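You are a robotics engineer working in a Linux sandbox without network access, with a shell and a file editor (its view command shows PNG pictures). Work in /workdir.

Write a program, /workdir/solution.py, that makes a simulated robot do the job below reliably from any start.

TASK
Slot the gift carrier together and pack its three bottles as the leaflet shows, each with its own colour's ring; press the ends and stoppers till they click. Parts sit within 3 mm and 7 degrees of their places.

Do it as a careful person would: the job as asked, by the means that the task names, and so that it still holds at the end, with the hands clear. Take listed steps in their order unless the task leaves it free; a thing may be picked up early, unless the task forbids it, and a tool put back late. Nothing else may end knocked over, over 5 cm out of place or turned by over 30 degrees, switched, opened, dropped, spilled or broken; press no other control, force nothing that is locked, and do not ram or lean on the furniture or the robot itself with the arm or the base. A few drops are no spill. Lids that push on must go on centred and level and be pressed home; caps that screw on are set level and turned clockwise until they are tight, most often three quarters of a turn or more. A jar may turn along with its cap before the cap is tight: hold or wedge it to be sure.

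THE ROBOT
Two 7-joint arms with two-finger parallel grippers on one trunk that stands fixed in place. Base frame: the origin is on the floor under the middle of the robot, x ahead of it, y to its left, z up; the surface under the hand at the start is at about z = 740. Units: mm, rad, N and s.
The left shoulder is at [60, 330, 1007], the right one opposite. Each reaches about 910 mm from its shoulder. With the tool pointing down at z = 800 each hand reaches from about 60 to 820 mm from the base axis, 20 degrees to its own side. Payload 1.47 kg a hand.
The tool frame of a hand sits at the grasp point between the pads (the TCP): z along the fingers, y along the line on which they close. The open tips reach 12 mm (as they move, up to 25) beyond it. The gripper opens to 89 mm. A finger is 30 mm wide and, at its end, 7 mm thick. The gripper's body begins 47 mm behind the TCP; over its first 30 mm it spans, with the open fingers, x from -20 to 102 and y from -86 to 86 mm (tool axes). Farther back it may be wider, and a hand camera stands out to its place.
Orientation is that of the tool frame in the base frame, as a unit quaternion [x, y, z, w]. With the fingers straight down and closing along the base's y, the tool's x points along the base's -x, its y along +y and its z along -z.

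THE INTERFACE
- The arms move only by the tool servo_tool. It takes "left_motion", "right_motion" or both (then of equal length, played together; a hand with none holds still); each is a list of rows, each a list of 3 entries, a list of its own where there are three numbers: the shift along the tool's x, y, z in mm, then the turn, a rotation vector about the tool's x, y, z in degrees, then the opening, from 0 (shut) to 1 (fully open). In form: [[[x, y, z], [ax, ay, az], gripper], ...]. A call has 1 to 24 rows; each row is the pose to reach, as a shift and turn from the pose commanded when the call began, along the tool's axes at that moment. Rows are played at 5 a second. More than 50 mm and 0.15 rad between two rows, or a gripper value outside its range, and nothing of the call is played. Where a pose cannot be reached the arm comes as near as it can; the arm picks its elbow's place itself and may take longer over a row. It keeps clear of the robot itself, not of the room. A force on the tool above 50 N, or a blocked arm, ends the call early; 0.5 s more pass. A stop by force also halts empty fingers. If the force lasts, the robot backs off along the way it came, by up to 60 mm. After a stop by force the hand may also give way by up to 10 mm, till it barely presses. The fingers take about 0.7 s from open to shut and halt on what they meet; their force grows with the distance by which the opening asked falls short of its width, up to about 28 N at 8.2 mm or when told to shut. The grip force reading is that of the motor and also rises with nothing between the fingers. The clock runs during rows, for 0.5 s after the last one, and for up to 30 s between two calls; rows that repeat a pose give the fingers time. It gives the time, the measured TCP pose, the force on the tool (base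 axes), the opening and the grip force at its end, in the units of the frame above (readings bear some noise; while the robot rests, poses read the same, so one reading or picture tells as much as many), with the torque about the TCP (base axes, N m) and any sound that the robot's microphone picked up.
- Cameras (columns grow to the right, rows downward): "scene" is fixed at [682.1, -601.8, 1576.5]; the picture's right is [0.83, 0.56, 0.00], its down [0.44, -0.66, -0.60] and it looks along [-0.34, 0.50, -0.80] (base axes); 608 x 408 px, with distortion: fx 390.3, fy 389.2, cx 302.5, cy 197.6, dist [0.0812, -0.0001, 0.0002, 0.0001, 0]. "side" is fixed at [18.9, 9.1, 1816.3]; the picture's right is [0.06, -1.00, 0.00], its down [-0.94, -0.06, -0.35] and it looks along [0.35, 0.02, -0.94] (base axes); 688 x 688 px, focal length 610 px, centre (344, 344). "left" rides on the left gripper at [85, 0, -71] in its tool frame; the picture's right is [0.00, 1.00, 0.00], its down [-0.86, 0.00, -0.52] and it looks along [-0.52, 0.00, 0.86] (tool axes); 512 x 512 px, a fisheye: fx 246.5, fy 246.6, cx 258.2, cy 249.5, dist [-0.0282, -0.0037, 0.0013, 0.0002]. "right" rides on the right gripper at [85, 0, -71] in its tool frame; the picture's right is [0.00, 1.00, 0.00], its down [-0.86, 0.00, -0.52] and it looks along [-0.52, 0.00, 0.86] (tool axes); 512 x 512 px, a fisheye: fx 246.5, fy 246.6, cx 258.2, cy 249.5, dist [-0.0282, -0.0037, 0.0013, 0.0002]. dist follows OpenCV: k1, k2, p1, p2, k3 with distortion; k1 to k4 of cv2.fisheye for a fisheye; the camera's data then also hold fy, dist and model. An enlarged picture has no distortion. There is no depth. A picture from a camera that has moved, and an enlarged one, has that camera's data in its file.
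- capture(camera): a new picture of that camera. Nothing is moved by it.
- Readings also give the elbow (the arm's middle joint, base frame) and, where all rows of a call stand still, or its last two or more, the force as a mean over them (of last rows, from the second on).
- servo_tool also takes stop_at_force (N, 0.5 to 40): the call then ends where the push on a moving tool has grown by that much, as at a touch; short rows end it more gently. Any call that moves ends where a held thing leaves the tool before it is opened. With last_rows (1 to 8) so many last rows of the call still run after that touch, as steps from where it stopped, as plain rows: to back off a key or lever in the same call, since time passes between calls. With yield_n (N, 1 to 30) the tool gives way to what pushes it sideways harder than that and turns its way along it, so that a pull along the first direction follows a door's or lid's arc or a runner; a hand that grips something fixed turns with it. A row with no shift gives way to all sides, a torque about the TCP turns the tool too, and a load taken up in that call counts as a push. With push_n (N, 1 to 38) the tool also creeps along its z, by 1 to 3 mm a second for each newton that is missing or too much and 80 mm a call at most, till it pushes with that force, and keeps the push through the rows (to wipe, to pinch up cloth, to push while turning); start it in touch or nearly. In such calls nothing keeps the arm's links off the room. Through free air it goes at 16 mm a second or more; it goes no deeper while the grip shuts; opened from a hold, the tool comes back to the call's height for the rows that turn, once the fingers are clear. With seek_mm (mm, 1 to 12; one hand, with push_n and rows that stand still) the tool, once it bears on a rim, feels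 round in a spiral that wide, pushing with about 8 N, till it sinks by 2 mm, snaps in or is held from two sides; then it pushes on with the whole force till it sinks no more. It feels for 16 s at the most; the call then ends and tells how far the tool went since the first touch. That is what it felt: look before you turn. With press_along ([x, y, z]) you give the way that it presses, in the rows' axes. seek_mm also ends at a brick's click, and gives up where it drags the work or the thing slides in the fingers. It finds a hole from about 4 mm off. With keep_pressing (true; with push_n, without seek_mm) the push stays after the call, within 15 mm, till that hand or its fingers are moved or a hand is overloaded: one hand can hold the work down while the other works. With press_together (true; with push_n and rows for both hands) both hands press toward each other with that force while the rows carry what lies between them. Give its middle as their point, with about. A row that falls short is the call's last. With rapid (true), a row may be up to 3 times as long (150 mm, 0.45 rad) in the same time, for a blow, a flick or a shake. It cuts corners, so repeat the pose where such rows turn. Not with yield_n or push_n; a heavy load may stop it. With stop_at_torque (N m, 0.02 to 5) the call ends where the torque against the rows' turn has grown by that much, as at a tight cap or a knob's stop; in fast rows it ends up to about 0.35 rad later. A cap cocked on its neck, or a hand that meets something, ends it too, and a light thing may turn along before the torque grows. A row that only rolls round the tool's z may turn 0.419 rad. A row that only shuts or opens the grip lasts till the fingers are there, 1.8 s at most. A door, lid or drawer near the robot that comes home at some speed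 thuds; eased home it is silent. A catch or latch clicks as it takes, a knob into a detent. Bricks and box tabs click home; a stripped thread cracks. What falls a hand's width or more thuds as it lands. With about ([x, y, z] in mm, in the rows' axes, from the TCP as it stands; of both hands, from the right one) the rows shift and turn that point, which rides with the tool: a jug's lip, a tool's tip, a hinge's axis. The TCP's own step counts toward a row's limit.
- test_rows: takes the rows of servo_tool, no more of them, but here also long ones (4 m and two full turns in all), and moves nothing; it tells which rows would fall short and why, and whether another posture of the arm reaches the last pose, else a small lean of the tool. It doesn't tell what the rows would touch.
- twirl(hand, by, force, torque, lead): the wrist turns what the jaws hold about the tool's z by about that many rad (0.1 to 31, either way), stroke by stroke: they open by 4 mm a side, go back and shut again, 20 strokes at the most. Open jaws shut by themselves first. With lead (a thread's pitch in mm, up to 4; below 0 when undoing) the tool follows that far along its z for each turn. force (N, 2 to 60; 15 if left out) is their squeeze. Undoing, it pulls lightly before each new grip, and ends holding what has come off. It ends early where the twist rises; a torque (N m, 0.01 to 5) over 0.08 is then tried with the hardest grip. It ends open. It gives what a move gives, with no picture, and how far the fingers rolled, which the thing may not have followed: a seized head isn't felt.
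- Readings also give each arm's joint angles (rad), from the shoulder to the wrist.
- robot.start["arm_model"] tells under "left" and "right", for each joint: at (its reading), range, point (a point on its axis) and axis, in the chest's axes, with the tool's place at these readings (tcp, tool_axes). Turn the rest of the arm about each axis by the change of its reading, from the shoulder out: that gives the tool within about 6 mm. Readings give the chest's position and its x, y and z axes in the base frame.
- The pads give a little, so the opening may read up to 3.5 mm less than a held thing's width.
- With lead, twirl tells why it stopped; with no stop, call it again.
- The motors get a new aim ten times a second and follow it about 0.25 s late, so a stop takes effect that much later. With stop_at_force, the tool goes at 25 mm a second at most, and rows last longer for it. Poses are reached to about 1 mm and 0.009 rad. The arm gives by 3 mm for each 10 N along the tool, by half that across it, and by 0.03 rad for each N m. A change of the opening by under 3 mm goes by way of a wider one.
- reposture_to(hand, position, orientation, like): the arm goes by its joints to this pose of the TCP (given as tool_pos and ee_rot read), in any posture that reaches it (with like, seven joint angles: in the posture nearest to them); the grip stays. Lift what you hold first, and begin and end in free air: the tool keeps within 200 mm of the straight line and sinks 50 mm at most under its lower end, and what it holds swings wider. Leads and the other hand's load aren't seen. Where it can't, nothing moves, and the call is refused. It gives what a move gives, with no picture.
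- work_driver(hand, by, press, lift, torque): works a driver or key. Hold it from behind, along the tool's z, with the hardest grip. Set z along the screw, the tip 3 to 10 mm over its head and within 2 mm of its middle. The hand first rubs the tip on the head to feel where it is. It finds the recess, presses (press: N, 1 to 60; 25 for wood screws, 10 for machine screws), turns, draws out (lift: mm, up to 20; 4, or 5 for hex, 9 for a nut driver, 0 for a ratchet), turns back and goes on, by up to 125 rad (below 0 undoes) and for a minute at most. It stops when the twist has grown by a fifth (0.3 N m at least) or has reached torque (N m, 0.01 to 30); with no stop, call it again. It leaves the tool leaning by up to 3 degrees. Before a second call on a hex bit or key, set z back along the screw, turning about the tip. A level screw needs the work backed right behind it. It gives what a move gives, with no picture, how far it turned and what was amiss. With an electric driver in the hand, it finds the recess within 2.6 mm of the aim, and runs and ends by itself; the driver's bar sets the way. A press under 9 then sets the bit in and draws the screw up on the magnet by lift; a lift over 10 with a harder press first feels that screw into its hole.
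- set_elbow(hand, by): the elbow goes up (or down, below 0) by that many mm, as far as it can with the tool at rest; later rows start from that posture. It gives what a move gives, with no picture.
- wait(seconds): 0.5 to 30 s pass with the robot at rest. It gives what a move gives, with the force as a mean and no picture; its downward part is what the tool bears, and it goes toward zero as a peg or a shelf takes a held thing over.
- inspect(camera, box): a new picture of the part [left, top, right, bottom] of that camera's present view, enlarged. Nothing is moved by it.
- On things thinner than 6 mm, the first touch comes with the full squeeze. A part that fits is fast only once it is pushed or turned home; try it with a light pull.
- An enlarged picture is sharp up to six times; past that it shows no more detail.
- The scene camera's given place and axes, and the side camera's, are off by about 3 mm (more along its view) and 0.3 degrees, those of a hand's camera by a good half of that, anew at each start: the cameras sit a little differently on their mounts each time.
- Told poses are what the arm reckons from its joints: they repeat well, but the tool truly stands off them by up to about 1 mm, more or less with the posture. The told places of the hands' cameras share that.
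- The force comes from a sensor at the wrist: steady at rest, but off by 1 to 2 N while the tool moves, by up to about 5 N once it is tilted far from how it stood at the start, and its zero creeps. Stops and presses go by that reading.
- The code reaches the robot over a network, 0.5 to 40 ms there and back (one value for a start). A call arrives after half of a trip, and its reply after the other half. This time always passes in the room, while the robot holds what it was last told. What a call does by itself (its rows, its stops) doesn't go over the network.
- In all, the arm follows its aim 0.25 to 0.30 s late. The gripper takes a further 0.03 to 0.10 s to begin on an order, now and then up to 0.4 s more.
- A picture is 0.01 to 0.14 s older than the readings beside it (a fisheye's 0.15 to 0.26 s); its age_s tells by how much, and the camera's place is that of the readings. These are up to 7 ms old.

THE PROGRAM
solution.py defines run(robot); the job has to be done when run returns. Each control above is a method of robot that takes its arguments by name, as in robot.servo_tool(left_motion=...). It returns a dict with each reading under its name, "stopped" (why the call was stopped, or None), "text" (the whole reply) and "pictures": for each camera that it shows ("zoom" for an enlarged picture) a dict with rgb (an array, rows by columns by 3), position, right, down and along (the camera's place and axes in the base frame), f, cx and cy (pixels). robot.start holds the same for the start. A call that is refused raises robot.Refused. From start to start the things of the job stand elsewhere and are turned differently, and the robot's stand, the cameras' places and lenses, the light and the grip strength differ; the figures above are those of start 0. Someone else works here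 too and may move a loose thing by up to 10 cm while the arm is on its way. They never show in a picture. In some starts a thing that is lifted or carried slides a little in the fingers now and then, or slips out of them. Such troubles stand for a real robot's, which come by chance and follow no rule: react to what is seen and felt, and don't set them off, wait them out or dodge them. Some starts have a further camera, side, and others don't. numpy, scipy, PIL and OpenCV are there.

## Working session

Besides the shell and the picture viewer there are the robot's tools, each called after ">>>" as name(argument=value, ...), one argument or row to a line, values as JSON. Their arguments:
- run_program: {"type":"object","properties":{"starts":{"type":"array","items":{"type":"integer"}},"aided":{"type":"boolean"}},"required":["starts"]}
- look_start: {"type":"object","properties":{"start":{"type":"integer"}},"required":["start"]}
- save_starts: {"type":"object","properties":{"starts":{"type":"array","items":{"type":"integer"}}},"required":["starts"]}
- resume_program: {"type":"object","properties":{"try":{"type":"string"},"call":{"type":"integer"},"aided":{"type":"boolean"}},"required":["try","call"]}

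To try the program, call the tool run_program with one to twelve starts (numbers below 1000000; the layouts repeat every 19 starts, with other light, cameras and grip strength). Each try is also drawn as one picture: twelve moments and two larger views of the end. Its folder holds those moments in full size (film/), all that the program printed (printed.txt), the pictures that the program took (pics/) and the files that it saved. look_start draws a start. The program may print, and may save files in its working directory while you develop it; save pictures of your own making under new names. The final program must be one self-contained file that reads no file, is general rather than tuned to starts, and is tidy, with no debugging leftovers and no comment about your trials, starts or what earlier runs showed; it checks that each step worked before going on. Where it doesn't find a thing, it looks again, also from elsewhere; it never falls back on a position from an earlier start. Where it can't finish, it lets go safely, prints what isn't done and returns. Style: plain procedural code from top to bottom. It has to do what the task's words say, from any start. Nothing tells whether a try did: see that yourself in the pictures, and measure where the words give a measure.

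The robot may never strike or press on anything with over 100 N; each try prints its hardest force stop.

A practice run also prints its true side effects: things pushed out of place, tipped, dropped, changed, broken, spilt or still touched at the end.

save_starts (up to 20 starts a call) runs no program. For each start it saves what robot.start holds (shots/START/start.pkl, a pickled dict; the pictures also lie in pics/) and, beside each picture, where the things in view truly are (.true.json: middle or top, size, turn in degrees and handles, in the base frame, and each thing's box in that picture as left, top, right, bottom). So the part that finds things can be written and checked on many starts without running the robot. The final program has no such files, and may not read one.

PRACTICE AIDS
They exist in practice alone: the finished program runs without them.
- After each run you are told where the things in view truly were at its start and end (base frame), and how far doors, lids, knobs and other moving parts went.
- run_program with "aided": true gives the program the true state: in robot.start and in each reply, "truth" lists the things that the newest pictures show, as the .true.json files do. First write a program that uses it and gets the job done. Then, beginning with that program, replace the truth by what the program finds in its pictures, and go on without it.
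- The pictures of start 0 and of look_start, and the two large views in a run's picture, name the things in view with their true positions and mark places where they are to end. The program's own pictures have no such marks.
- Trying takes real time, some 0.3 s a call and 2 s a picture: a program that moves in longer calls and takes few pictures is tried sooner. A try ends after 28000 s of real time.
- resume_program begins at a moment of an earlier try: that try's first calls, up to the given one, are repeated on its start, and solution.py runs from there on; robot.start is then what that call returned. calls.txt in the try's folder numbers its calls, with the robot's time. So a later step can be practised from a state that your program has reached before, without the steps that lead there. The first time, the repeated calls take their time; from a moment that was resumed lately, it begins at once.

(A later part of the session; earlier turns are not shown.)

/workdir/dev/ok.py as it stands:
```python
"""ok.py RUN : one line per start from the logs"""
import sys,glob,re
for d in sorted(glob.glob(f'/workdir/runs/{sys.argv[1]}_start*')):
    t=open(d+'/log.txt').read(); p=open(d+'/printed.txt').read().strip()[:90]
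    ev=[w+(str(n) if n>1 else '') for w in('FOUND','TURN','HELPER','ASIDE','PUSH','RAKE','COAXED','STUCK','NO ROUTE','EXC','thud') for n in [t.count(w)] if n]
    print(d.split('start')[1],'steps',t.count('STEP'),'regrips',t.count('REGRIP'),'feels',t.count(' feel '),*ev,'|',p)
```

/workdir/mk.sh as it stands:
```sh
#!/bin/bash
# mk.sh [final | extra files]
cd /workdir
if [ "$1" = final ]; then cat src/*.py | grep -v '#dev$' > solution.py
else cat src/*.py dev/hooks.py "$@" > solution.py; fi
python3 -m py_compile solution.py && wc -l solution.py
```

```bash
cd /workdir && cat dev/hooks.py dev/x2.py; cat lg.sh
```

```text
import time, pickle
np.set_printoptions(suppress=True, precision=2, linewidth=250)
LOG = open('log.txt', 'w'); VIEWS = []; T0 = time.time(); NCALL = [0]
def log(*a): print(*a, file=LOG, flush=True)
def at(t):
    p = t['pose']; lean = np.degrees(np.arccos(min(1, p[2, 2])))
    return f"({p[0,3]:.1f},{p[1,3]:.1f},{p[2,3]:.1f}" + ('' if t['kind'] in ROUND else f",{yaw_of(p):.1f}") + (f",L{lean:.1f})" if lean > .3 else ')')
def logcall(cell, h, rows, limits, lag):
    r = cell['reply']; x = [l[:110] for l in r['text'].split('\n') if l and not l.startswith(('left_', 'right_', 'chest', 'clock', 'left joints', 'right joints'))]
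    log(f"    . {r['clock']:.0f} {h[0]} n{len(rows)}", *[f'{k[-5:]}={v}' for k, v in limits.items()], np.array(r[h + '_tool_pos']), 'lag', lag.round(1), 'F', np.array(r[h + '_force']), 'w', r[h + '_grip_width'], 'g', r[h + '_grip_force'], *(['!'] + x if x else []))
def keepview(v, w):
    VIEWS.append(dict({k: v[k] for k in ('hand', 'tool', 'pose', 'focal', 'centre', 'dist', 'model', 'table')}, w=w)); v['n'] = len(VIEWS) - 1
    pickle.dump(VIEWS, open('views.pkl', 'wb'))
def shot(cell, v, tag=''):
    VIEWS[v['n']]['things'] = [dict(t) for t in cell['things']]; VIEWS[v['n']]['tag'] = tag; VIEWS[v['n']]['table'] = v['table']
    pickle.dump(VIEWS, open('views.pkl', 'wb'))
def told(cell, t):
    L = [u for u in cell['reply'].get('truth', []) if u['name'].endswith(t['kind'])]
    if not L: return ''
    m = middle_of(t)[0]; u = min(L, key=lambda u: np.linalg.norm(m - u['centre']))
    return 'err ' + str((m - u['centre']).round(1)) + (f" tilt {u['tilt']}" if u['tilt'] else '')
def devheld(cell, hand):
    t = cell['held'][hand]; look(cell, hand, outline_of(t)); e = told(cell, t)
    if e and abs(float(e.split('[')[1].split(']')[0].split()[2])) > 2.5: log('LIFTED', t['kind'], e, cell['reply'][hand + '_grip_force'])
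def brief(p):
    g = p['grip']; s = f"{p['hand']} tilt {np.degrees(np.arctan2(g[0,2], -g[2,2])):.0f} at {carry(g, (0,0,finger_reach(p['width']))).round(0)} turn {p['turn']} open {p['opening']} drop {p.get('drop')} cost {p['cost']:.1f}"
    return s + (f" HELPER {brief(p['helper'])} shown {p['helper']['shown'][:3,3].round(0)}" if 'helper' in p else '')
_find_kind = find_kind; _new_cell = new_cell; CELL = []; FINDS = []
def new_cell(robot):
    CELL.append(_new_cell(robot)); return CELL[0]
def find_kind(views, kind, colour, area, things, count, lost, leeway):
    r = _find_kind(views, kind, colour, area, things, count, lost, leeway)
    if lost:
        c = CELL[0]; T = [u for u in c['reply'].get('truth', []) if u['name'].endswith(kind) and (kind != 'bottle' or colour in u['name'])]
        log('FOUND', kind, [at(t) + told(c, t) for t in r], 'truth', [(np.round(u['centre']).tolist(), u['yaw'], u['tilt']) for u in T])
        FINDS.append(dict(views=[v['n'] for v in views], kind=kind, colour=colour, area=area, things=[dict(t) for t in things], count=count, truth=T, mount=dict(c['mount'])))
        pickle.dump(FINDS, open('finds.pkl', 'wb'))
    return r
# drop test
def devdrop(cell, hand, goal, part):
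    maps = room_maps(cell); roll = OUTWARD[hand] * np.degrees(cell["reply"][hand + "_joint angles"][6])
    poses = route(maps, hand, cell["aim"][hand], goal, riding_points(cell, hand), roll)
    if poses:
        P = along_path(cell["aim"][hand], poses[:1], 35.0) + along_path(poses[0], poses[1:], 40.0)
        P = P[:max(2, int(part * len(P)))]
        play(cell, hand, P[:-1]); cell["opening"][hand] = cell["held"][hand]["width"] + 12; play(cell, hand, P[-1:] * 3)
    else: set_fingers(cell, hand, 60)
    set_fingers(cell, hand, 0.0)
    log('DROPPED', cell["held"][hand]["kind"], tool_pose(cell, hand)[:3, 3].round(0))
def run(robot):
    cell = new_cell(robot); survey(cell)
    rng = np.random.default_rng(int(abs(robot.start['left_tool_pos'][0]) * 10))
    floor = of_kind(cell["things"], "floor")[0]; floor["pose"] = floor["pose"] @ turn(z=180 * (floor["pose"][1, 0] < 0))
    for step in KINDS:
        kind, colour, seat = carrier_steps()[step]
        try:
            plan, thing = plan_step(cell, kind, colour, seat)
            log('TEST', kind, plan and brief(plan), round(time.time() - T0))
            if not plan or not pick(cell, thing, plan):
                for h in HANDS:
                    if cell['held'][h]: free_hand(cell, h)
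                continue
            old = [t for t in cell['things']]
            devdrop(cell, plan['hand'], plan['gate'] @ plan['grip'], rng.uniform(0.15, 0.8))
            cell['held'][plan['hand']] = None; x, y, _ = middle_of(thing)[0]
            keep = list(WANTED); ok = find_again(cell, thing, [thing['rested']])
            if not ok:
                WANTED[:] = [(k, c, min(n, len(of_kind(cell['things'], k, c)))) for k, c, n in WANTED]; log('LOST'); continue
            new = [t for t in of_kind(cell['things'], kind, colour) if not any(t is o for o in old)]
            if not new or not fallen(new[0]): log('UPRIGHT'); continue
            thing = new[0]; place = place_on_carrier(cell['things'], kind, seat); t0 = time.time()
            plan = plan_move(cell, thing, place); log('PLAN', plan and brief(plan), round(time.time() - t0))
            if not plan:
                log('RELAY', make_handy(cell, thing, place), round(time.time() - t0))
                if any(thing is t for t in cell['things']) and not any(cell['held'].values()): plan = plan_move(cell, thing, place); log('PLAN', plan and brief(plan))
            if plan and pick(cell, thing, plan):
                h = plan['hand']; log('HANDED', kind); sight_held(cell, h, look(cell, h, outline_of(thing)))
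            else: log('NOT HANDED', kind)
            for h in HANDS:
                if cell['held'][h]: free_hand(cell, h)
            if any(cell['held'].values()): log('STUCK'); break
        except Exception as e:
            import traceback; log('EXC', traceback.format_exc()); break
    for hand in HANDS: park(cell, hand)
    log('END', time.time() - T0)
KINDS = [4, 2, 0, 16, 12, 6]
#!/bin/bash
# lg.sh START [all]  : newest log of that start
d=$(ls -d /workdir/runs/*_start$1 | tail -1)
if [ -z "$2" ]; then grep -v '^    \. [^!]*$' $d/log.txt | grep -v '^  find\|^world' | sed 's/ lag \[[^]]*\]//; s/stopped in row.*/STOP/; s/  */ /g' | tr -d "'" | cut -c1-200; else sed 's/stopped in row.*/STOP/; s/  */ /g' $d/log.txt | tr -d "'"| cut -c1-220; fi
```

```bash
cd /workdir && cat src/d_plan.py
```

```text
# ---------------------------------------------------------------- room to move
# The room is a map of heights. Copy n of it has everything grown by n cells.

MAP_CORNER, MAP_SIZE = np.array([-200.0, -1000.0]), (750, 1000)
SKINS = {kind: surface_points(shape["solids"], 1.4) for kind, shape in SHAPES.items()}
LOADS = {kind: surface_points(shape["solids"], 12.0) for kind, shape in SHAPES.items()}
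CRUISE = 915.0
FINGERS_DOWN = np.diag([1.0, -1.0, -1.0, 1.0])


def map_cells(points):
    return tuple(np.clip(np.round((points[..., :2] - MAP_CORNER) / GRID).astype(int), 0, np.array(MAP_SIZE) - 1).T)


def room_maps(cell, without=()):
    heights = np.full(MAP_SIZE, cell["unseen"], np.float32)
    for thing in cell["things"]:
        if thing["state"] != "held" and not any(thing is other for other in without):
            points = carry(thing["pose"], SKINS[thing["kind"]])
            np.maximum.at(heights, map_cells(points), points[:, 2].astype(np.float32))
    back, left = map_cells(cell["table"][[1, 3]])
    heights[back:], heights[:, left:] = 3000, 3000
    for shoulder in SHOULDER.values():
        cv2.circle(heights, [int(index) for index in map_cells(shoulder)[::-1]], int(95 / GRID), 1150, -1)
    maps = [heights]
    for level in range(12):
        grown = cv2.dilate(maps[-1], cv2.getStructuringElement((cv2.MORPH_RECT, cv2.MORPH_CROSS)[level % 2], (3, 3)))
        maps.append(grown + np.float32(GRID / 4) * (grown > TRAY_FLOOR + 2))
    return np.array(maps)


def clearance(maps, points):
    rows, columns = map_cells(points)
    return GRID * ((points[:, 2] > maps[:, rows, columns]).all(1).sum() - 1)


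@lru_cache(None)
def hand_points(*widths):
    solids = [hand_solids(width) for width in widths]
    points = np.concatenate([surface_points(solids[0][:6], 9.0)]
                            + [surface_points(each[[6, 7, 11, 12]], 4.0) for each in solids]
                            + [surface_points(each[[8, 9, 10, 13, 14, 15]], 8.0) for each in solids])
    return points[(points[:, 2] > -112) | (np.abs(points[:, 0]) > 30)]


def tool_over(point, heading, tilt=0.0):
    """The tool with its camera toward the heading and its fingers leaning that way by the tilt."""
    return standing(*point, heading) @ turn(y=-tilt) @ FINGERS_DOWN


def bearing_from(hand, point):
    return np.degrees(np.arctan2(*(point[:2] - SHOULDER[hand][:2])[::-1]))


def arm_joints(hand, tool):
    """The wrist, the elbow at its highest, and how much farther the arm could stretch."""
    shoulder, fingers = SHOULDER[hand], tool[:3, 2]
    flange = tool[:3, 3] - 247 * fingers
    outward = (flange - shoulder) * [1, 1, 0]
    wrist = flange - 76 * unit(outward - outward @ fingers * fingers)
    span, line = np.linalg.norm(wrist - shoulder), unit(wrist - shoulder)
    along = (297.7 ** 2 - 351.2 ** 2 + span ** 2) / (2 * span)
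    elbow = shoulder + along * line + np.sqrt(max(297.7 ** 2 - along ** 2, 0)) * unit(UP - line[2] * line)
    folded = min((wrist - shoulder) @ unit(outward) - 110, span - 120,
                 np.linalg.norm((flange - shoulder * [1, -1, 1])[:2]) - 270)
    return wrist, elbow, min(649 - span, folded)


def arm_points(hand, tool):
    wrist, elbow, _ = arm_joints(hand, tool)
    angles = np.arange(12) * np.pi / 6
    sleeve = [(42 * np.cos(angle), 42 * np.sin(angle), z) for z in (-150, -200, -250) for angle in angles]
    outer = unit(np.cross(UP, wrist - SHOULDER[hand])) * OUTWARD[hand]
    parts, asides = np.meshgrid(np.linspace(0, 0.8, 10), [-55, -20, 20, 55, 90, 120])
    drops = np.where(np.abs(asides) < 30, 55, 35)
    forearm = wrist + parts[..., None] * (elbow - wrist) + asides[..., None] * outer - drops[..., None] * UP
    points = np.concatenate([carry(tool, sleeve), forearm.reshape(-1, 3)])
    return points[np.linalg.norm((points - SHOULDER[hand])[:, :2], axis=1) > 130]


def height_needed(maps, hand, tool, points):
    """How high the tool must be to pass here, with these points that ride with it."""
    points = np.concatenate([carry(tool, points), arm_points(hand, tool)])
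    return tool[2, 3] + (maps[-1][map_cells(points)] + 14 - points[:, 2]).max()


def at_height(pose, height):
    return shift(z=height - pose[2, 3]) @ pose


def station_cost(maps, hand, tool, points):
    """How awkward it is to hold the tool there; infinite where it cannot be."""
    wrist, elbow, spare = arm_joints(hand, tool)
    roll = abs(wrap(yaw_of(tool) - bearing_from(hand, tool[:3, 3] - 247 * tool[:3, 2])))
    if spare < 14 or roll > 152:
        return np.inf
    room, arm_room = clearance(maps, carry(tool, points)), clearance(maps, arm_points(hand, tool))
    if room < 2 or arm_room < 6:
        return np.inf
    bend = np.degrees(np.arccos(unit(wrist - elbow) @ tool[:3, 2]))
    crossing = max(0.0, -OUTWARD[hand] * tool[1, 3]) / 250
    return 10 / room + 30 / arm_room + 40 / spare + (roll / 150) ** 4 + max(0.0, 28 - bend) / 8 + crossing


def route(maps, hand, start, goal, points, roll=None, least=5):
    """Poses that lead from start to goal, over everything and round the shoulder; None if there are none."""
    ends = []
    for pose in (start, goal):
        bearing = bearing_from(hand, pose[:3, 3])
        ends.append(np.r_[bearing, np.linalg.norm((pose[:3, 3] - SHOULDER[hand])[:2]), pose[2, 3],
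                          wrap(yaw_of(pose) - bearing), untwist(turn(z=-yaw_of(pose)) @ pose @ FINGERS_DOWN)[3:]])
    if roll is not None:
        ends[0][3] = roll + wrap(ends[0][3] - roll)
    change = ends[1] - ends[0]
    best = np.inf, None
    for pull, lateness in product((0, 70, -70, 150, -150, 250), (1, 3, 1 / 3)):
        length = np.linalg.norm((goal - start)[:2, 3]) * 1.2 + 3 * abs(pull) + 4 * np.abs(change[3:]).max()
        poses = []
        for part in np.linspace(0, 1, int(length / 16) + 2):
            bearing, radius, height = ends[0][:3] + part * change[:3]
            turned = 1 - (1 - part) ** (1 / lateness) if lateness < 1 else part ** lateness
            radius -= pull * min(1.0, 4 * part, 4 * (1 - part))
            heading, *lean = ends[0][3:] + turned * change[3:]
            poses.append(standing(*SHOULDER[hand][:2], height, bearing) @ standing(radius, 0, 0, heading)
                         @ turn(*lean) @ FINGERS_DOWN)
        needs = np.array([max(pose[2, 3], height_needed(maps, hand, pose, points)) for pose in poses])
        needs = np.maximum(needs, np.maximum(np.r_[needs[1:], 0], np.r_[0, needs[:-1]]))
        needs = np.minimum(np.maximum.accumulate(needs), np.maximum.accumulate(needs[::-1])[::-1])
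        lowest = max(pose[2, 3] - carry(pose, points)[:, 2].min() for pose in (start, goal))
        for cruise in (CRUISE + lowest, CRUISE + lowest - 70, 0):
            raised = [at_height(pose, max(height, cruise)) for pose, height in zip(poses, needs)]
            spare = min(arm_joints(hand, pose)[2] for pose in raised)
            if spare > 20:
                break
        cost = 60 / spare + needs.max() / 200 + abs(pull) / 150 + 0.3 * (lateness != 1)
        if spare > least and cost < best[0]:
            best = cost, raised
        if spare > 40 and needs.max() < 1200:
            break
    return best[1]


# ---------------------------------------------------------------- grips and places
# A hold says how a thing sits in the fingers. A plan is a hold with a hand and its ways to pick and to put.

# For each kind: its width, the heights of the fingertips on it, and the places along it.
GRIPS = {"end": (9.0, [174.0], [0]), "side": (6.0, [24.0], [-23, -3]), "divider": (6.0, [24.0], [0]),
         "bottle": (26.0, [131.0], [0]), "ring": (46.0, [2.0, 7.5], [0]), "stopper": (27.5, [13.5], [0]),
         "peg": (13.0, [23.0], [0]), "bar": (16.0, [2.0, 7.0], [0, -45, 45, -90, 90])}
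# For each kind as it lies fallen: its width, the hand's heading, the fingertips' heights and their places.
FALLEN_GRIPS = {"end": (44.0, 90, [1.5, 3.5], [(0, -13), (0, 10), (0, -30)]),
                "side": (50.0, 0, [1.3, 2.8], [(60, 0), (-60, 0)]),
                "divider": (52.0, 0, [1.3, 2.8], [(36, 0), (-36, 0)]),
                "bar": (12.0, 0, [6.0, 9.0], [(0, 0), (50, 0), (-50, 0), (100, 0), (-100, 0)]),
                "bottle": (54.0, 90, [13.0], [(0, 0), (0, 20)]),
                "stopper": (17.6, 90, [6.0], [(0, 25.5)]), "peg": (6.0, 90, [2.0], [(0, 27)])}
# Further places on a fallen plate: good for moving it, but they leave no room for the other hand.
MOVING_SPOTS = {"end": [(0, -60), (0, -85)], "side": [(0, 0), (30, 0), (-30, 0), (88, 0), (-88, 0)],
                "divider": [(0, 0), (16, 0), (-16, 0)]}
TILTS = {0: 0.0, 14: 2.0, 27: 4.0, 38: 7.0, 50: 11.0, -14: 3.0, -27: 6.0}
# How far the bar's middle sticks out when its tip is clear of the carrier, and when the grip is changed.
BAR_CLEAR, BAR_HALFWAY = 234.0, 124.0


def grip_pose(kind, tips, along, tilt):
    """The tool in the thing's frame. A leaning finger's low corner stays near the same height."""
    corner = np.sign(tilt) * min(10.0, abs(tilt) / 2) * (kind in ("ring", "stopper", "peg", "bar"))
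    tips += (15.5 - abs(corner)) * np.sin(np.radians(abs(tilt))) * (corner != 0) * 0.8
    return tool_over((along, 0, tips), 0, tilt) @ shift(corner, 0, -finger_reach(GRIPS[kind][0]))


def holds_for(kind, lying=False, alongs=None, showing=False):
    if lying:
        (width, heading, heights, spots), turns = FALLEN_GRIPS[kind], [0]
        spots = spots + ([] if showing else MOVING_SPOTS.get(kind, []))
        grips = [(inverse(LIES[kind]) @ tool_over((*spot, height), heading + flip) @ shift(z=-finger_reach(width)),
                  2 * (height - heights[0]) + np.hypot(*spot) / 50)
                 for height, spot, flip in product(heights, spots, (0, 180))]
    else:
        (width, heights, usual), turns = GRIPS[kind], range(0, 360, 15 if kind in ROUND else 180)
        grips = [(grip_pose(kind, height, along, tilt), 3 * (height - heights[0]) + TILTS[tilt] + abs(along) / 100)
                 for height, tilt, along in product(heights, TILTS, alongs or usual)]
    return [{"kind": kind, "width": width, "grip": grip, "turns": turns, "cost": cost} for grip, cost in grips]


def loaded_points(hold):
    return np.concatenate([hand_points(hold["width"])[::3], carry(inverse(hold["grip"]), LOADS[hold["kind"]])])


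def rise_cost(maps, hand, tool, points):
    spare = arm_joints(hand, at_height(tool, max(tool[2, 3] + 40, height_needed(maps, hand, tool, points))))[2]
    return 15 / spare if spare > 8 else np.inf


def cheapest(options):
    return min(options, key=lambda option: option[0], default=(np.inf, None))


def best_pick(maps, hand, thing, hold):
    width, options = hold["width"], []
    load = hand_points(width) if thing["state"] == "shown" else loaded_points(hold)
    for angle in hold["turns"]:
        tool = thing["pose"] @ turn(z=angle) @ hold["grip"]
        for gap, extra in ((16.0, 0.0), (8.0, 1.5)):
            cost = station_cost(maps, hand, tool, hand_points(width + gap, width)) + extra
            if cost < np.inf:
                options.append((cost + rise_cost(maps, hand, tool, load), {"turn": angle, "opening": width + gap}))
    return cheapest(options)


def sliding_cost(maps, hand, home, start, stop, grip, fingers):
    """How awkward it is to slide the bar along through the ends, between two distances from its home."""
    return max(station_cost(maps, hand, home @ shift(out) @ grip, fingers) for out in np.linspace(start, stop, 5))


def best_place(maps, hand, hold, place):
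    """A place holds the thing's pose there, the gate's offset from that, and heights to let go at."""
    grip, fingers, load, options = hold["grip"], hand_points(hold["width"] + 7), loaded_points(hold), []
    for angle in hold["turns"]:
        seat = place["pose"] @ turn(z=angle)
        gate = shift(*(place["pose"][:3, :3] @ place["gate"])) @ seat
        for tail in place.get("tails", []):
            gate = seat @ shift(BAR_CLEAR * tail)
            cost = sliding_cost(maps, hand, seat, BAR_CLEAR * tail, BAR_HALFWAY * tail, grip, fingers)
            if cost < np.inf and clearance(maps, carry(gate, LOADS["bar"])) >= 6:
                options.append((cost + rise_cost(maps, hand, gate @ grip, load), {"seat": seat, "gate": gate}))
        for drop in place["drops"]:
            cost = station_cost(maps, hand, shift(z=drop) @ seat @ grip, fingers) + (drop - place["drops"][0]) / 10
            if cost < np.inf:
                cost += rise_cost(maps, hand, gate @ grip, load) + place.get("shun", np.zeros(3)) @ (seat @ grip)[:3, 0]
                options.append((cost, {"seat": seat, "gate": gate, "drop": drop}))
    return cheapest(options)


def plan_move(cell, thing, place, helper=None):
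    """The least awkward way to take the thing to the place, or None. A helper is a hand that holds it up."""
    if fallen(thing) and not fallen(place):
        return None if "tails" in place else plan_handover(cell, thing, place)
    maps, options = room_maps(cell, [thing]), []
    pick_maps = room_maps(dict(cell, things=cell["things"] + [helper]), [thing]) if helper else maps
    place_maps = room_maps(cell, [thing] + place["beside"]) if place.get("beside") else maps
    hands = [hand for hand in HANDS if not helper or hand != helper["hand"]]
    for hold, hand in product(holds_for(thing["kind"], fallen(thing), place.get("alongs")), hands):
        if any(option["cost"] < hold["cost"] + 3.5 for option in options):
            continue
        cost, take = best_pick(pick_maps, hand, thing, hold)
        if cost < np.inf:
            more, put = best_place(place_maps, hand, hold, place)
            failures = sum(plan["hand"] == hand and np.allclose(plan["grip"], hold["grip"]) for plan in cell["tried"])
            cost += hold["cost"] + more + 3 * max(0, failures - 1)
            if cost < np.inf:
                options.append(dict(hold, **take, **put, cost=cost, hand=hand))
    for plan in sorted(options, key=lambda option: option["cost"])[:8]:
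        start = shift(z=30) @ thing["pose"] @ turn(z=plan["turn"]) @ plan["grip"]
        if route(maps, plan["hand"], start, plan["gate"] @ plan["grip"], loaded_points(plan), least=11):
            return plan
    return None


def showing_poses(maps, hand, hold):
    """Where a hand may be ready with a fallen thing, fingers down, and then show it upright to the other hand."""
    facing, load, options = turn(z=90 - 90 * OUTWARD[hand]), loaded_points(hold), []
    for x, y in product((390, 470), (0, 70, -70)):
        ready, shown = facing @ turn(x=90) @ hold["grip"], facing @ hold["grip"]
        ready[:3, 3], shown[:3, 3] = (x, y + 250 * OUTWARD[hand], CRUISE), (x, y, CRUISE)
        swing = [ready @ twist(part * untwist(inverse(ready) @ shown)) for part in np.linspace(0, 1, 7)]
        height = max(CRUISE + 30, max(height_needed(maps, hand, pose, load) for pose in swing) + 10)
        ready, shown = at_height(ready, height), at_height(shown, height)
        options.append((station_cost(maps, hand, ready, load) + height / 60 + abs(y) / 100, ready, shown))
    return [poses for cost, *poses in sorted(options, key=lambda option: option[0])[:3] if cost < np.inf]


def plan_handover(cell, thing, place):
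    """A plan for the hand that takes over a fallen thing, with the plan for its helper in it; or None."""
    maps, options = room_maps(cell, [thing]), []
    for hand, hold in product(HANDS, holds_for(thing["kind"], True, showing=True)):
        cost, take = best_pick(maps, hand, thing, hold)
        if cost < np.inf:
            options.append(dict(hold, **take, cost=hold["cost"] + cost, hand=hand))
    for first in sorted(options, key=lambda option: option["cost"]):
        for ready, shown in showing_poses(maps, first["hand"], first):
            upright = dict(thing, pose=shown @ inverse(first["grip"]), state="shown")
            world = dict(cell, things=[upright if other is thing else other for other in cell["things"]])
            plan = plan_move(world, upright, place, dict(new_thing("hand", None, shown), hand=first["hand"]))
            if plan:
                return dict(plan, cost=plan["cost"] + first["cost"], helper=dict(first, ready=ready, shown=shown))
    return None


def plan_turning(cell, ring):
    """The best upright hold on a ring, with each hand's swing from fingers down to facing the other; or None."""
    maps, options, swings = room_maps(cell, [ring]), [], {}
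    for hand, hold in product(HANDS, holds_for("ring")):
        if hold["grip"][2, 2] < -0.999:
            cost, take = best_pick(maps, hand, ring, hold)
            options += [(hold["cost"] + cost, dict(hold, **take, hand=hand))] if take else []
    plan = cheapest(options)[1]
    if not plan:
        return None
    for hand, outward in OUTWARD.items():
        down = tool_over((0, 0, 0), -90 * outward * (hand == plan["hand"]))
        swings[hand] = [shift(430, (250 - 160 * part) * outward) @ turn(x=-90 * outward * part) @ down
                        for part in np.linspace(0, 1, 7)]
    height = max(height_needed(maps, hand, pose, hand_points(64.0)) for hand in HANDS for pose in swings[hand])
    lift = shift(z=max(CRUISE + 30, height + 10))
    return dict(plan, swings={hand: [lift @ pose for pose in swings[hand]] for hand in HANDS})


def sticks_out(bar, home):
    return carry(inverse(home) @ bar["pose"], (0, 0, 6))[0]


def plan_regrip(cell, bar, home):
    """The best hold on the bar as it is in an end's hole, for sliding it half-way or from there home; or None."""
    maps, out, options = room_maps(cell, [bar]), sticks_out(bar, home), []
    outside = abs(out) > BAR_HALFWAY + 4
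    alongs = [0, 30 * np.sign(out)] if outside else [-70, -62, -54, 54, 62, 70]
    for hand, hold, angle in product(HANDS, holds_for("bar", alongs=alongs), (0, 180)):
        grip = turn(z=angle) @ hold["grip"]
        blind = 2.0 * (grip[0, 0] * grip[0, 3] < 0)
        cost = hold["cost"] + blind + station_cost(maps, hand, bar["pose"] @ grip, hand_points(30.0, 16.0))
        if cost < cheapest(options)[0]:
            cost += sliding_cost(maps, hand, home, out, BAR_HALFWAY * np.sign(out) * outside, grip, hand_points(23.0))
        if cost < cheapest(options)[0]:
            options.append((cost, dict(hold, grip=grip, turn=0, opening=30.0, hand=hand)))
    return cheapest(options)[1]


def taking_costs(maps, thing):
    for hold, hand in product(holds_for(thing["kind"], fallen(thing)), HANDS):
        yield best_pick(maps, hand, thing, hold)[0]


def can_take(cell, thing):
    return any(cost < np.inf for cost in taking_costs(room_maps(cell, [thing]), thing))


def can_place(cell, kind, place):
    maps = room_maps(cell, place.get("beside", []))
    hands = HANDS[:1] if kind in ("end", "divider") else HANDS
    return any(best_place(maps, hand, hold, place)[0] < np.inf
               for hold, hand in product(holds_for(kind, False, place.get("alongs")), hands))


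def room_on_ground(cell, maps, kind, pose):
    """The room round such a thing if it lay there; below zero where it could not."""
    points = carry(pose, LOADS[kind])
    ground = points[:, 2].min()
    points = points[points[:, 2] < ground + 30] * [1, 1, 0] + (ground + 2.5) * UP
    near, _, right, _ = cell["table"]
    if points[:, 0].min() < near + 8 or points[:, 1].min() < right + 8 or maps[0][map_cells(points)].min() < ground - 3:
        return -GRID
    return clearance(maps, points)


def distance_to_carrier(floor, points):
    return np.linalg.norm(np.maximum(np.abs(carry(inverse(floor["pose"]), points)[:, :2]) - [112, 46], 0), axis=1).min()


def free_spots(cell, thing, floors):
    """Poses in which to set the thing down as it is (the bar flat), away from the carrier, the handiest first."""
    kind, maps, spots = thing["kind"], room_maps(cell, [thing]), []
    near, _, right, left = cell["table"]
    lie = LIES[kind] if fallen(thing) and kind != "bar" else np.eye(4)
    apart = 130 if kind == "bottle" else 75
    corners = [max(near + 40, 280), right + 40, 0], [720, left - 130, 360]
    for x, y, yaw in np.random.default_rng(0).uniform(*corners, (5000, 3)):
        pose = standing(x, y, ground_under(cell["things"], (x, y, 0)), yaw) @ lie
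        room = room_on_ground(cell, maps, kind, pose)
        if room >= 16 and all(distance_to_carrier(floor, carry(pose, LOADS[kind])) > apart for floor in floors):
            spots.append((np.hypot(x - 480, 0.6 * y) + 12 * (24 - room), pose))
    chosen = []
    for _, pose in sorted(spots, key=lambda spot: spot[0]):
        if len(chosen) < 30 and all(np.linalg.norm((pose - other)[:2, 3]) > 35 for other in chosen):
            chosen.append(pose)
    return chosen


def dragging_ways(cell, maps, thing):
    """Ways on which the thing can slide to more room, each with the height that it would lie at; the best first."""
    points, floor, options = outline_of(thing), of_kind(cell["things"], "floor")[0], []
    lie = LIES[thing["kind"]] if fallen(thing) else np.eye(4)
    frame, (near, _, right, _) = thing["pose"] @ inverse(lie), cell["table"]
    for length, angle in product((30, 55, 85, 115), range(0, 360, 30)):
        way = length * turn(z=angle)[:3, 0]
        caught = [(points[:, 2] + 3 < maps[0][map_cells(points + part * way)]).sum()
                  for part in spaced(0, 1, 5 / length)]
        pose = standing(*(frame[:3, 3] + way)[:2], 0, yaw_of(frame)) @ lie
        ground = maps[0][map_cells(carry(pose, LOADS[thing["kind"]]))].max()
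        if max(caught) <= caught[0] + 1 and ((points + way)[:, :2].min(0) > [near + 10, right + 10]).all():
            taking = min(15, *taking_costs(maps, dict(thing, pose=shift(z=ground) @ pose)))
            apart = min(70, distance_to_carrier(floor, points + way))
            options.append((taking + length / 60 + (ground - TABLE) / 10 - apart / 20, way, ground + lie[2, 3] * 2))
    return [option[1:] for option in sorted(options, key=lambda option: option[0])]


def plan_drag(cell, thing):
    """The best hand, its pose with the shut fingertips on top of the thing, and the way to drag that; or None."""
    maps, skin, middle = room_maps(cell, [thing]), carry(thing["pose"], SKINS[thing["kind"]]), middle_of(thing)[0]
    lengthwise = np.linalg.svd((outline_of(thing) - middle) * [1, 1, 0], full_matrices=False)[2][0]
    for way, height in dragging_ways(cell, maps, thing)[:8]:
        options = []
        for share in (0, 0.3, -0.3):
            spot = middle + share * np.ptp(skin @ lengthwise) * lengthwise
            spot[2] = skin[np.linalg.norm((skin - spot)[:, :2], axis=1) < 17, 2].max()
            sinking = way + UP * min(0.0, height + 4 - spot[2])
            for hand, heading, tilt in product(HANDS, range(0, 360, 30), (0, 14, 27, 38)):
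                tool = tool_over(spot, heading, tilt) @ shift(14.0 * (tilt > 0), 0, -finger_reach(0))
                cost = TILTS[tilt] + 8 * abs(share)
                if cost + station_cost(maps, hand, tool, hand_points(0.0)) < cheapest(options)[0]:
                    cost += max(station_cost(maps, hand, shift(*part * sinking) @ tool, hand_points(0.0))
                                for part in np.linspace(0, 1, 5))
                    options.append((cost, (hand, tool, way)))
        if cheapest(options)[0] < np.inf:
            return cheapest(options)[1]
    return None


def carrier_steps():
    """Kind, colour and pose on the floor of each part, in the leaflet's order."""
    cells = dict(zip(BOTTLE_ORDER, (62.4, 0.0, -62.4)))
    outer_first = sorted(cells, key=lambda colour: -abs(cells[colour]))
    return ([("end", "light", standing(x, 0, 5, 90)) for x in (94.5, -94.5)]
            + [("side", "light", standing(0, y, 23.5)) for y in (31, -31)]
            + [("divider", "dark", standing(x, 0, 33.5, 90)) for x in (31.25, -31.25)]
            + [("bottle", colour, standing(cells[colour], 0, 16)) for colour in outer_first]
            + [("ring", colour, standing(cells[colour], 0, 124)) for colour in cells]
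            + [("stopper", "dark", standing(x, 0, 154)) for x in cells.values()]
            + [("bar", "dark", standing(0, 0, 192))]
            + [("peg", "green", standing(x, 0, 186)) for x in (106.6, -106.6)])


def place_on_carrier(things, kind, seat):
    floor = of_kind(things, "floor")[0]["pose"]
    inward = inverse(seat)[:3, :3] @ [-np.sign(seat[0, 3]), 0, 0]
    place = {"pose": floor @ seat, "gate": np.array([0.0, 0.0, 35.0]), "drops": [0.0]}
    if kind == "end":
        place["gate"] = 14 * inward + 50 * UP
    if kind == "side":
        place["gate"] = np.array([0.0, 16 * np.sign(seat[1, 3]), 76.0])
    if kind == "divider":
        ends = [end for end in of_kind(things, "end") if end["state"] == "set"]
        place.update(gate=31 * inward + 62 * UP, beside=ends)
    if kind == "bottle":
        place["gate"] = 30 * inward + 95 * UP
    if kind == "ring":
        place.update(gate=8 * inward + 65 * UP, drops=[5.0, 12.0, 20.0])
    if kind == "bar":
        place.update(tails=[1, -1], alongs=[0, -30, 30], drops=[])
    if kind == "peg":
        place.update(gate=45 * UP - 8 * inward, drops=[9.0, 11.5], shun=floor[:3, :3] @ inward)
    return place


def plan_step(cell, kind, colour, seat):
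    """The best plan for a step, and the loose thing that it takes."""
    place = place_on_carrier(cell["things"], kind, seat)
    loose = [thing for thing in of_kind(cell["things"], kind, colour) if thing["state"] == "loose"]
    plans = [(plan_move(cell, thing, place), thing) for thing in loose]
    return min(plans, key=lambda option: option[0]["cost"] if option[0] else np.inf, default=(None, None))


def rehearse(cell):
    """Goes through the rest of the job in thought. Yields each step that has no plan: its world, thing and place."""
    world = dict(cell, things=[dict(thing, real=thing) for thing in cell["things"]])
    for kind, colour, seat in cell["steps"]:
        plan, thing = plan_step(world, kind, colour, seat)
        place = place_on_carrier(world["things"], kind, seat)
        if thing and not plan:
            yield world, thing, place
        if thing:
            thing.update(pose=place["pose"], state="set")
```

```bash
cd /workdir && cat src/e_move.py
```

```text
# ---------------------------------------------------------------- moving
# The cell is a dict of all that is known: the robot, its last reply, the things and each hand's state.

WIDEST = 88.8


def call(cell, control, **arguments):
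    reply = getattr(cell["robot"], control)(**arguments)
    cell["reply"].update(reply)
    return reply


def tool_pose(cell, hand):
    pose = shift(*cell["reply"][hand + "_tool_pos"])
    pose[:3, :3] = Rotation.from_quat(cell["reply"][hand + "_ee_rot"]).as_matrix()
    return pose


def grip_width(cell, hand):
    return cell["reply"][hand + "_grip_width"]


def holds_width(cell, hand, width):
    return -3.8 < grip_width(cell, hand) - width < 2.5


def still_held(cell, hand):
    return holds_width(cell, hand, cell["held"][hand]["width"])


def follow_hand(cell, hand):
    held = cell["held"][hand]
    if held:
        held["pose"] = tool_pose(cell, hand) @ inverse(held["grip"])


def play(cell, hand, poses, **limits):
    """Sends the poses as rows; True if the tool got to the last one."""
    opening = float(np.clip(cell["opening"][hand] / WIDEST, 0, 1))
    for first in range(0, len(poses), 24):
        back, batch = inverse(cell["aim"][hand]), poses[first:first + 24]
        rows = [[six[:3].tolist(), six[3:].tolist(), opening] for six in (untwist(back @ pose) for pose in batch)]
        reply = call(cell, "servo_tool", **{hand + "_motion": rows}, **limits)
        cell["clicked"] |= "snap" in reply["text"] or "click" in reply["text"]
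        follow_hand(cell, hand)
        lag = untwist(inverse(batch[-1]) @ tool_pose(cell, hand))
        logcall(cell, hand, rows, limits, lag)  #dev
        if reply["stopped"] or "push_n" in limits or np.linalg.norm(lag[:3]) > 12 or np.linalg.norm(lag[3:]) > 4:
            cell["aim"][hand] = tool_pose(cell, hand)
            return False
        at_rest = first + 24 >= len(poses) and not limits
        cell["aim"][hand] = batch[-1] @ twist(0.25 * at_rest * lag)
    return True


def along_path(start, waypoints, stride):
    """Evenly spaced poses from the start through the waypoints."""
    corners = [start] + list(waypoints)
    steps = [untwist(inverse(first) @ second) for first, second in zip(corners, corners[1:])]
    marks = np.cumsum([0] + [max(np.linalg.norm(step[:3]) / stride, np.linalg.norm(step[3:]) / 7.5, 1e-6)
                             for step in steps])
    poses = []
    for mark in np.linspace(0, marks[-1], int(marks[-1]) + 2)[1:]:
        index = min(np.searchsorted(marks, mark), len(steps)) - 1
        poses.append(corners[index] @ twist(steps[index] * (mark - marks[index]) / (marks[index + 1] - marks[index])))
    return poses


def move(cell, hand, *waypoints, stride=25.0, rest=1, **limits):
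    poses = along_path(cell["aim"][hand], waypoints, stride)
    return play(cell, hand, poses + poses[-1:] * rest, **limits)


def set_fingers(cell, hand, opening):
    cell["opening"][hand] = opening
    play(cell, hand, [cell["aim"][hand]] * 4)


def riding_points(cell, hand):
    held = cell["held"][hand]
    if held:
        return loaded_points(held)
    return hand_points(round(grip_width(cell, hand) / 10) * 10.0, round(cell["opening"][hand] / 10) * 10.0)[::2]


def raise_elbow(cell, hand):
    sag = arm_joints(hand, tool_pose(cell, hand))[1][2] - cell["reply"][hand + "_elbow"][2]
    if sag > 15:
        call(cell, "set_elbow", hand=hand, by=float(sag))
        log('   elbow', hand, round(sag), cell["reply"][hand + "_elbow"])  #dev


def fly(cell, hand, goal, descend=True):
    """Takes the hand up, over everything and down to the goal; True if it got there."""
    maps = room_maps(cell)
    for _ in range(2):
        roll = OUTWARD[hand] * np.degrees(cell["reply"][hand + "_joint angles"][6])
        poses = route(maps, hand, cell["aim"][hand], goal, riding_points(cell, hand), roll)
        if not poses:
            log('   NO ROUTE', hand, goal[:3, 3])  #dev
            return False
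        rise = along_path(cell["aim"][hand], poses[:1], 35.0)
        if poses[0][2, 3] > cell["aim"][hand][2, 3] + 3:
            rise += rise[-1:]
        over = along_path(poses[0], poses[1:], 40.0)
        there = poses[-1][2, 3] < goal[2, 3] + 5
        if play(cell, hand, rise + over + [goal if there else poses[-1]] * 2):
            raise_elbow(cell, hand)
            return there or not descend or move(cell, hand, goal, rest=2)
        if cell["held"][hand] and not still_held(cell, hand):
            break
        raise_elbow(cell, hand)
    return False


def park(cell, hand):
    aside = min(cell["table"][3] - 215, 430) if hand == "left" else -450
    if not cell["parked"][hand]:
        cell["parked"][hand] = fly(cell, hand, tool_over((340, aside, 1130), 0))


def travel(cell, hand, goal, descend=True):
    park(cell, HANDS[hand == "left"])
    cell["parked"][hand] = False
    return fly(cell, hand, goal, descend)


# ---------------------------------------------------------------- looking

MOUNT = shift(85, 0, -71.2) @ turn(y=-31.17) @ turn(z=90)
WIDE_BOX = [116, 110, 396, 390]


def view_of(cell, hand, picture):
    tool = tool_pose(cell, hand)
    view = {"rgb": picture["rgb"].astype(np.float32), "hand": hand, "tool": tool, "pose": tool @ cell["mount"][hand],
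            "focal": np.array([picture["f"], picture.get("fy", picture["f"])]), "table": cell["tint"].get(hand),
            "centre": np.array([picture["cx"], picture["cy"]]), "dist": picture.get("dist", [0, 0]),
            "model": picture.get("model"), "clear": np.ones(picture["rgb"].shape[:2], bool)}
    keepview(view, grip_width(cell, hand))  #dev
    gripper = np.delete(hand_solids(grip_width(cell, hand)), [3, 4, 5], 0)
    return mask_out(view, gripper, tool, 0.3 if hand in cell["trued"] else 2.5)


def look(cell, hand, points=None):
    """An enlarged picture from the hand's camera: of the points, or else of all before it."""
    box_ = WIDE_BOX
    if points is not None:
        lens = dict(cell["lens"][hand], pose=tool_pose(cell, hand) @ cell["mount"][hand])
        pixels = np.clip(project(lens, points), 60, 450)
        middle, half = (pixels.min(0) + pixels.max(0)) / 2, np.clip(np.ptp(pixels, axis=0).max() / 2 + 10, 45, 150)
        middle = np.clip(middle, 60 + half, 450 - half)
        box_ = [int(value) for value in (*(middle - half), *(middle + half))]
    return view_of(cell, hand, call(cell, "inspect", camera=hand, box=box_)["pictures"]["zoom"])


def around(point, radius):
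    return point + radius * np.r_[np.eye(3)[:2], -np.eye(3)[:2]]


def outline_of(thing):
    return carry(thing["pose"], LOADS[thing["kind"]])


def look_down_at(cell, x, y, heading=0.0):
    hand = "left" if y > 0 else "right"
    camera = tool_over((0, 0, 0), heading, 31)
    goal = shift(*(np.array([max(x, 420), y, 1210]) - carry(camera, MOUNT[:3, 3]))) @ camera
    while arm_joints(hand, goal)[2] < 30 and goal[0, 3] > 440:
        goal = shift(-15, 0.02 * (SHOULDER[hand][1] - y)) @ goal
    cell["opening"][hand] = WIDEST
    return [look(cell, hand)] if travel(cell, hand, goal) else []


def true_camera(cell, hand, floor):
    """Finds how the camera really sits on the hand, from pictures of the floor taken all round."""
    offset = (floor["pose"][:3, 3] - SHOULDER[hand]) * [1, 1, 0]
    spot = SHOULDER[hand] + unit(offset) * min(np.linalg.norm(offset), 600)
    maps, views, cell["opening"][hand] = room_maps(cell), [], WIDEST
    for roll in (115, 0, -115):
        high = tool_over((*spot[:2], 1060), bearing_from(hand, spot) + roll)
        low = at_height(high, max(830, height_needed(maps, hand, high, hand_points(WIDEST))))
        if travel(cell, hand, high):
            views.append(look(cell, hand, outline_of(floor)))
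            if low[2, 3] < 1010 and move(cell, hand, low, stride=40.0, rest=2):
                views.append(look(cell, hand, outline_of(floor)))
    if len(views) > 2:
        others = [thing for thing in cell["things"] if thing is not floor]
        seen = dict(floor, base=TABLE)
        measure([seen], views, others, (4, 4, 0.5, 0.1, 0.1, 1.5))
        cell["mount"][hand] = true_mount(cell["mount"][hand], views, [seen], others)
        cell["trued"].append(hand)
        log('  mount', hand, untwist(inverse(MOUNT) @ cell["mount"][hand]), at(seen), [round(v["tool"][2, 3]) for v in views])  #dev
    return views


def search_table(cell, views, only=None, lost=False):
    """Finds what is missing in the views, and looks from further places while anything still is."""
    near, _, right, left = cell["table"]
    for depth, heading, columns, leeway in ((None, 0, 0, 0), (280, 0, 4, 0), (130, 35, 5, 0), (420, -35, 5, 0.3)):
        for y in np.linspace(left - 270, right + 190, columns):
            views += look_down_at(cell, near + depth, y, heading)
        views[:] = [dict(view, pose=view["tool"] @ cell["mount"][view["hand"]]) for view in views]
        if views:
            find_things(views, cell["table"], cell["things"], only, lost or columns > 0, leeway)
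        if not [lack for lack in missing_from(cell["things"]) if only in (None, lack[0])]:
            return True
    return False


def survey(cell):
    """Learns where the table and the things are, and how the cameras sit."""
    wide = []
    for hand in HANDS:
        move(cell, hand, at_height(cell["aim"][hand], max(cell["aim"][hand][2, 3], 1060)))
    for hand in HANDS:
        fly(cell, hand, tool_over((400, OUTWARD[hand] * 215, 1105), 0, 31))
        wide.append(view_of(cell, hand, call(cell, "capture", camera=hand)["pictures"][hand]))
        cell["lens"][hand] = wide[-1]
        wide[-1]["table"] = cell["tint"][hand] = table_colour(wide[-1:])
    near, _, right, left = cell["table"] = table_extent(wide)
    log('table', cell["table"], cell["tint"])  #dev
    views = []
    columns = np.linspace(left - 290, right + 210, 4)
    for column, depth in ((0, 120), (0, 380), (1, 380), (1, 120), (3, 120), (3, 380), (2, 380), (2, 120)):
        views += look_down_at(cell, near + depth, columns[column])
    for hand in HANDS:
        own = [view for view in views + wide if view["hand"] == hand]
        cell["tint"][hand] = table_colour(own)
        for view in own:
            view["table"] = cell["tint"][hand]
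    find_things(views, cell["table"], cell["things"])
    if not missing_from(cell["things"]) or search_table(cell, views, "floor"):
        tall = [lack for lack in missing_from(cell["things"]) if lack[0] in ("end", "bottle")]
        cell["unseen"] = 965.0 if tall else 800.0
        for hand in HANDS[::-1]:
            views += true_camera(cell, hand, of_kind(cell["things"], "floor")[0])
    cell["things"], cell["unseen"] = of_kind(cell["things"], "leaflet"), 965.0
    complete = search_table(cell, views)
    cell["unseen"] = TABLE
    log('world', [(t["kind"], at(t)) for t in cell["things"] if t["kind"] not in ROUND])  #dev
    return complete


def new_cell(robot):
    cell = {"robot": robot, "reply": dict(robot.start), "things": [], "unseen": 1000.0, "clicked": False, "trued": [],
            "lens": {}, "tint": {}, "mount": dict.fromkeys(HANDS, MOUNT), "held": dict.fromkeys(HANDS),
            "opening": dict.fromkeys(HANDS, 0.0), "parked": dict.fromkeys(HANDS, False),
            "steps": carrier_steps(), "tried": [], "rearranged": True, "clearings": 0}
    cell["aim"] = {hand: tool_pose(cell, hand) for hand in HANDS}
    cell["table"] = np.array([200.0, 890.0, -750.0, max(530.0, cell["aim"]["left"][1, 3] + 125)])
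    return cell
```

```bash
cd /workdir && sed -i "s/'RAKE',/'DRAG','SLID','DROPPED',/" dev/ok.py && ./mk.sh && python3 dev/lint.py
```

```text
2401 solution.py
unused top ['NCALL']
move unused set() missing {'stride', 'rest'} shadows set()
run unused set() missing {'traceback'} shadows set()
```

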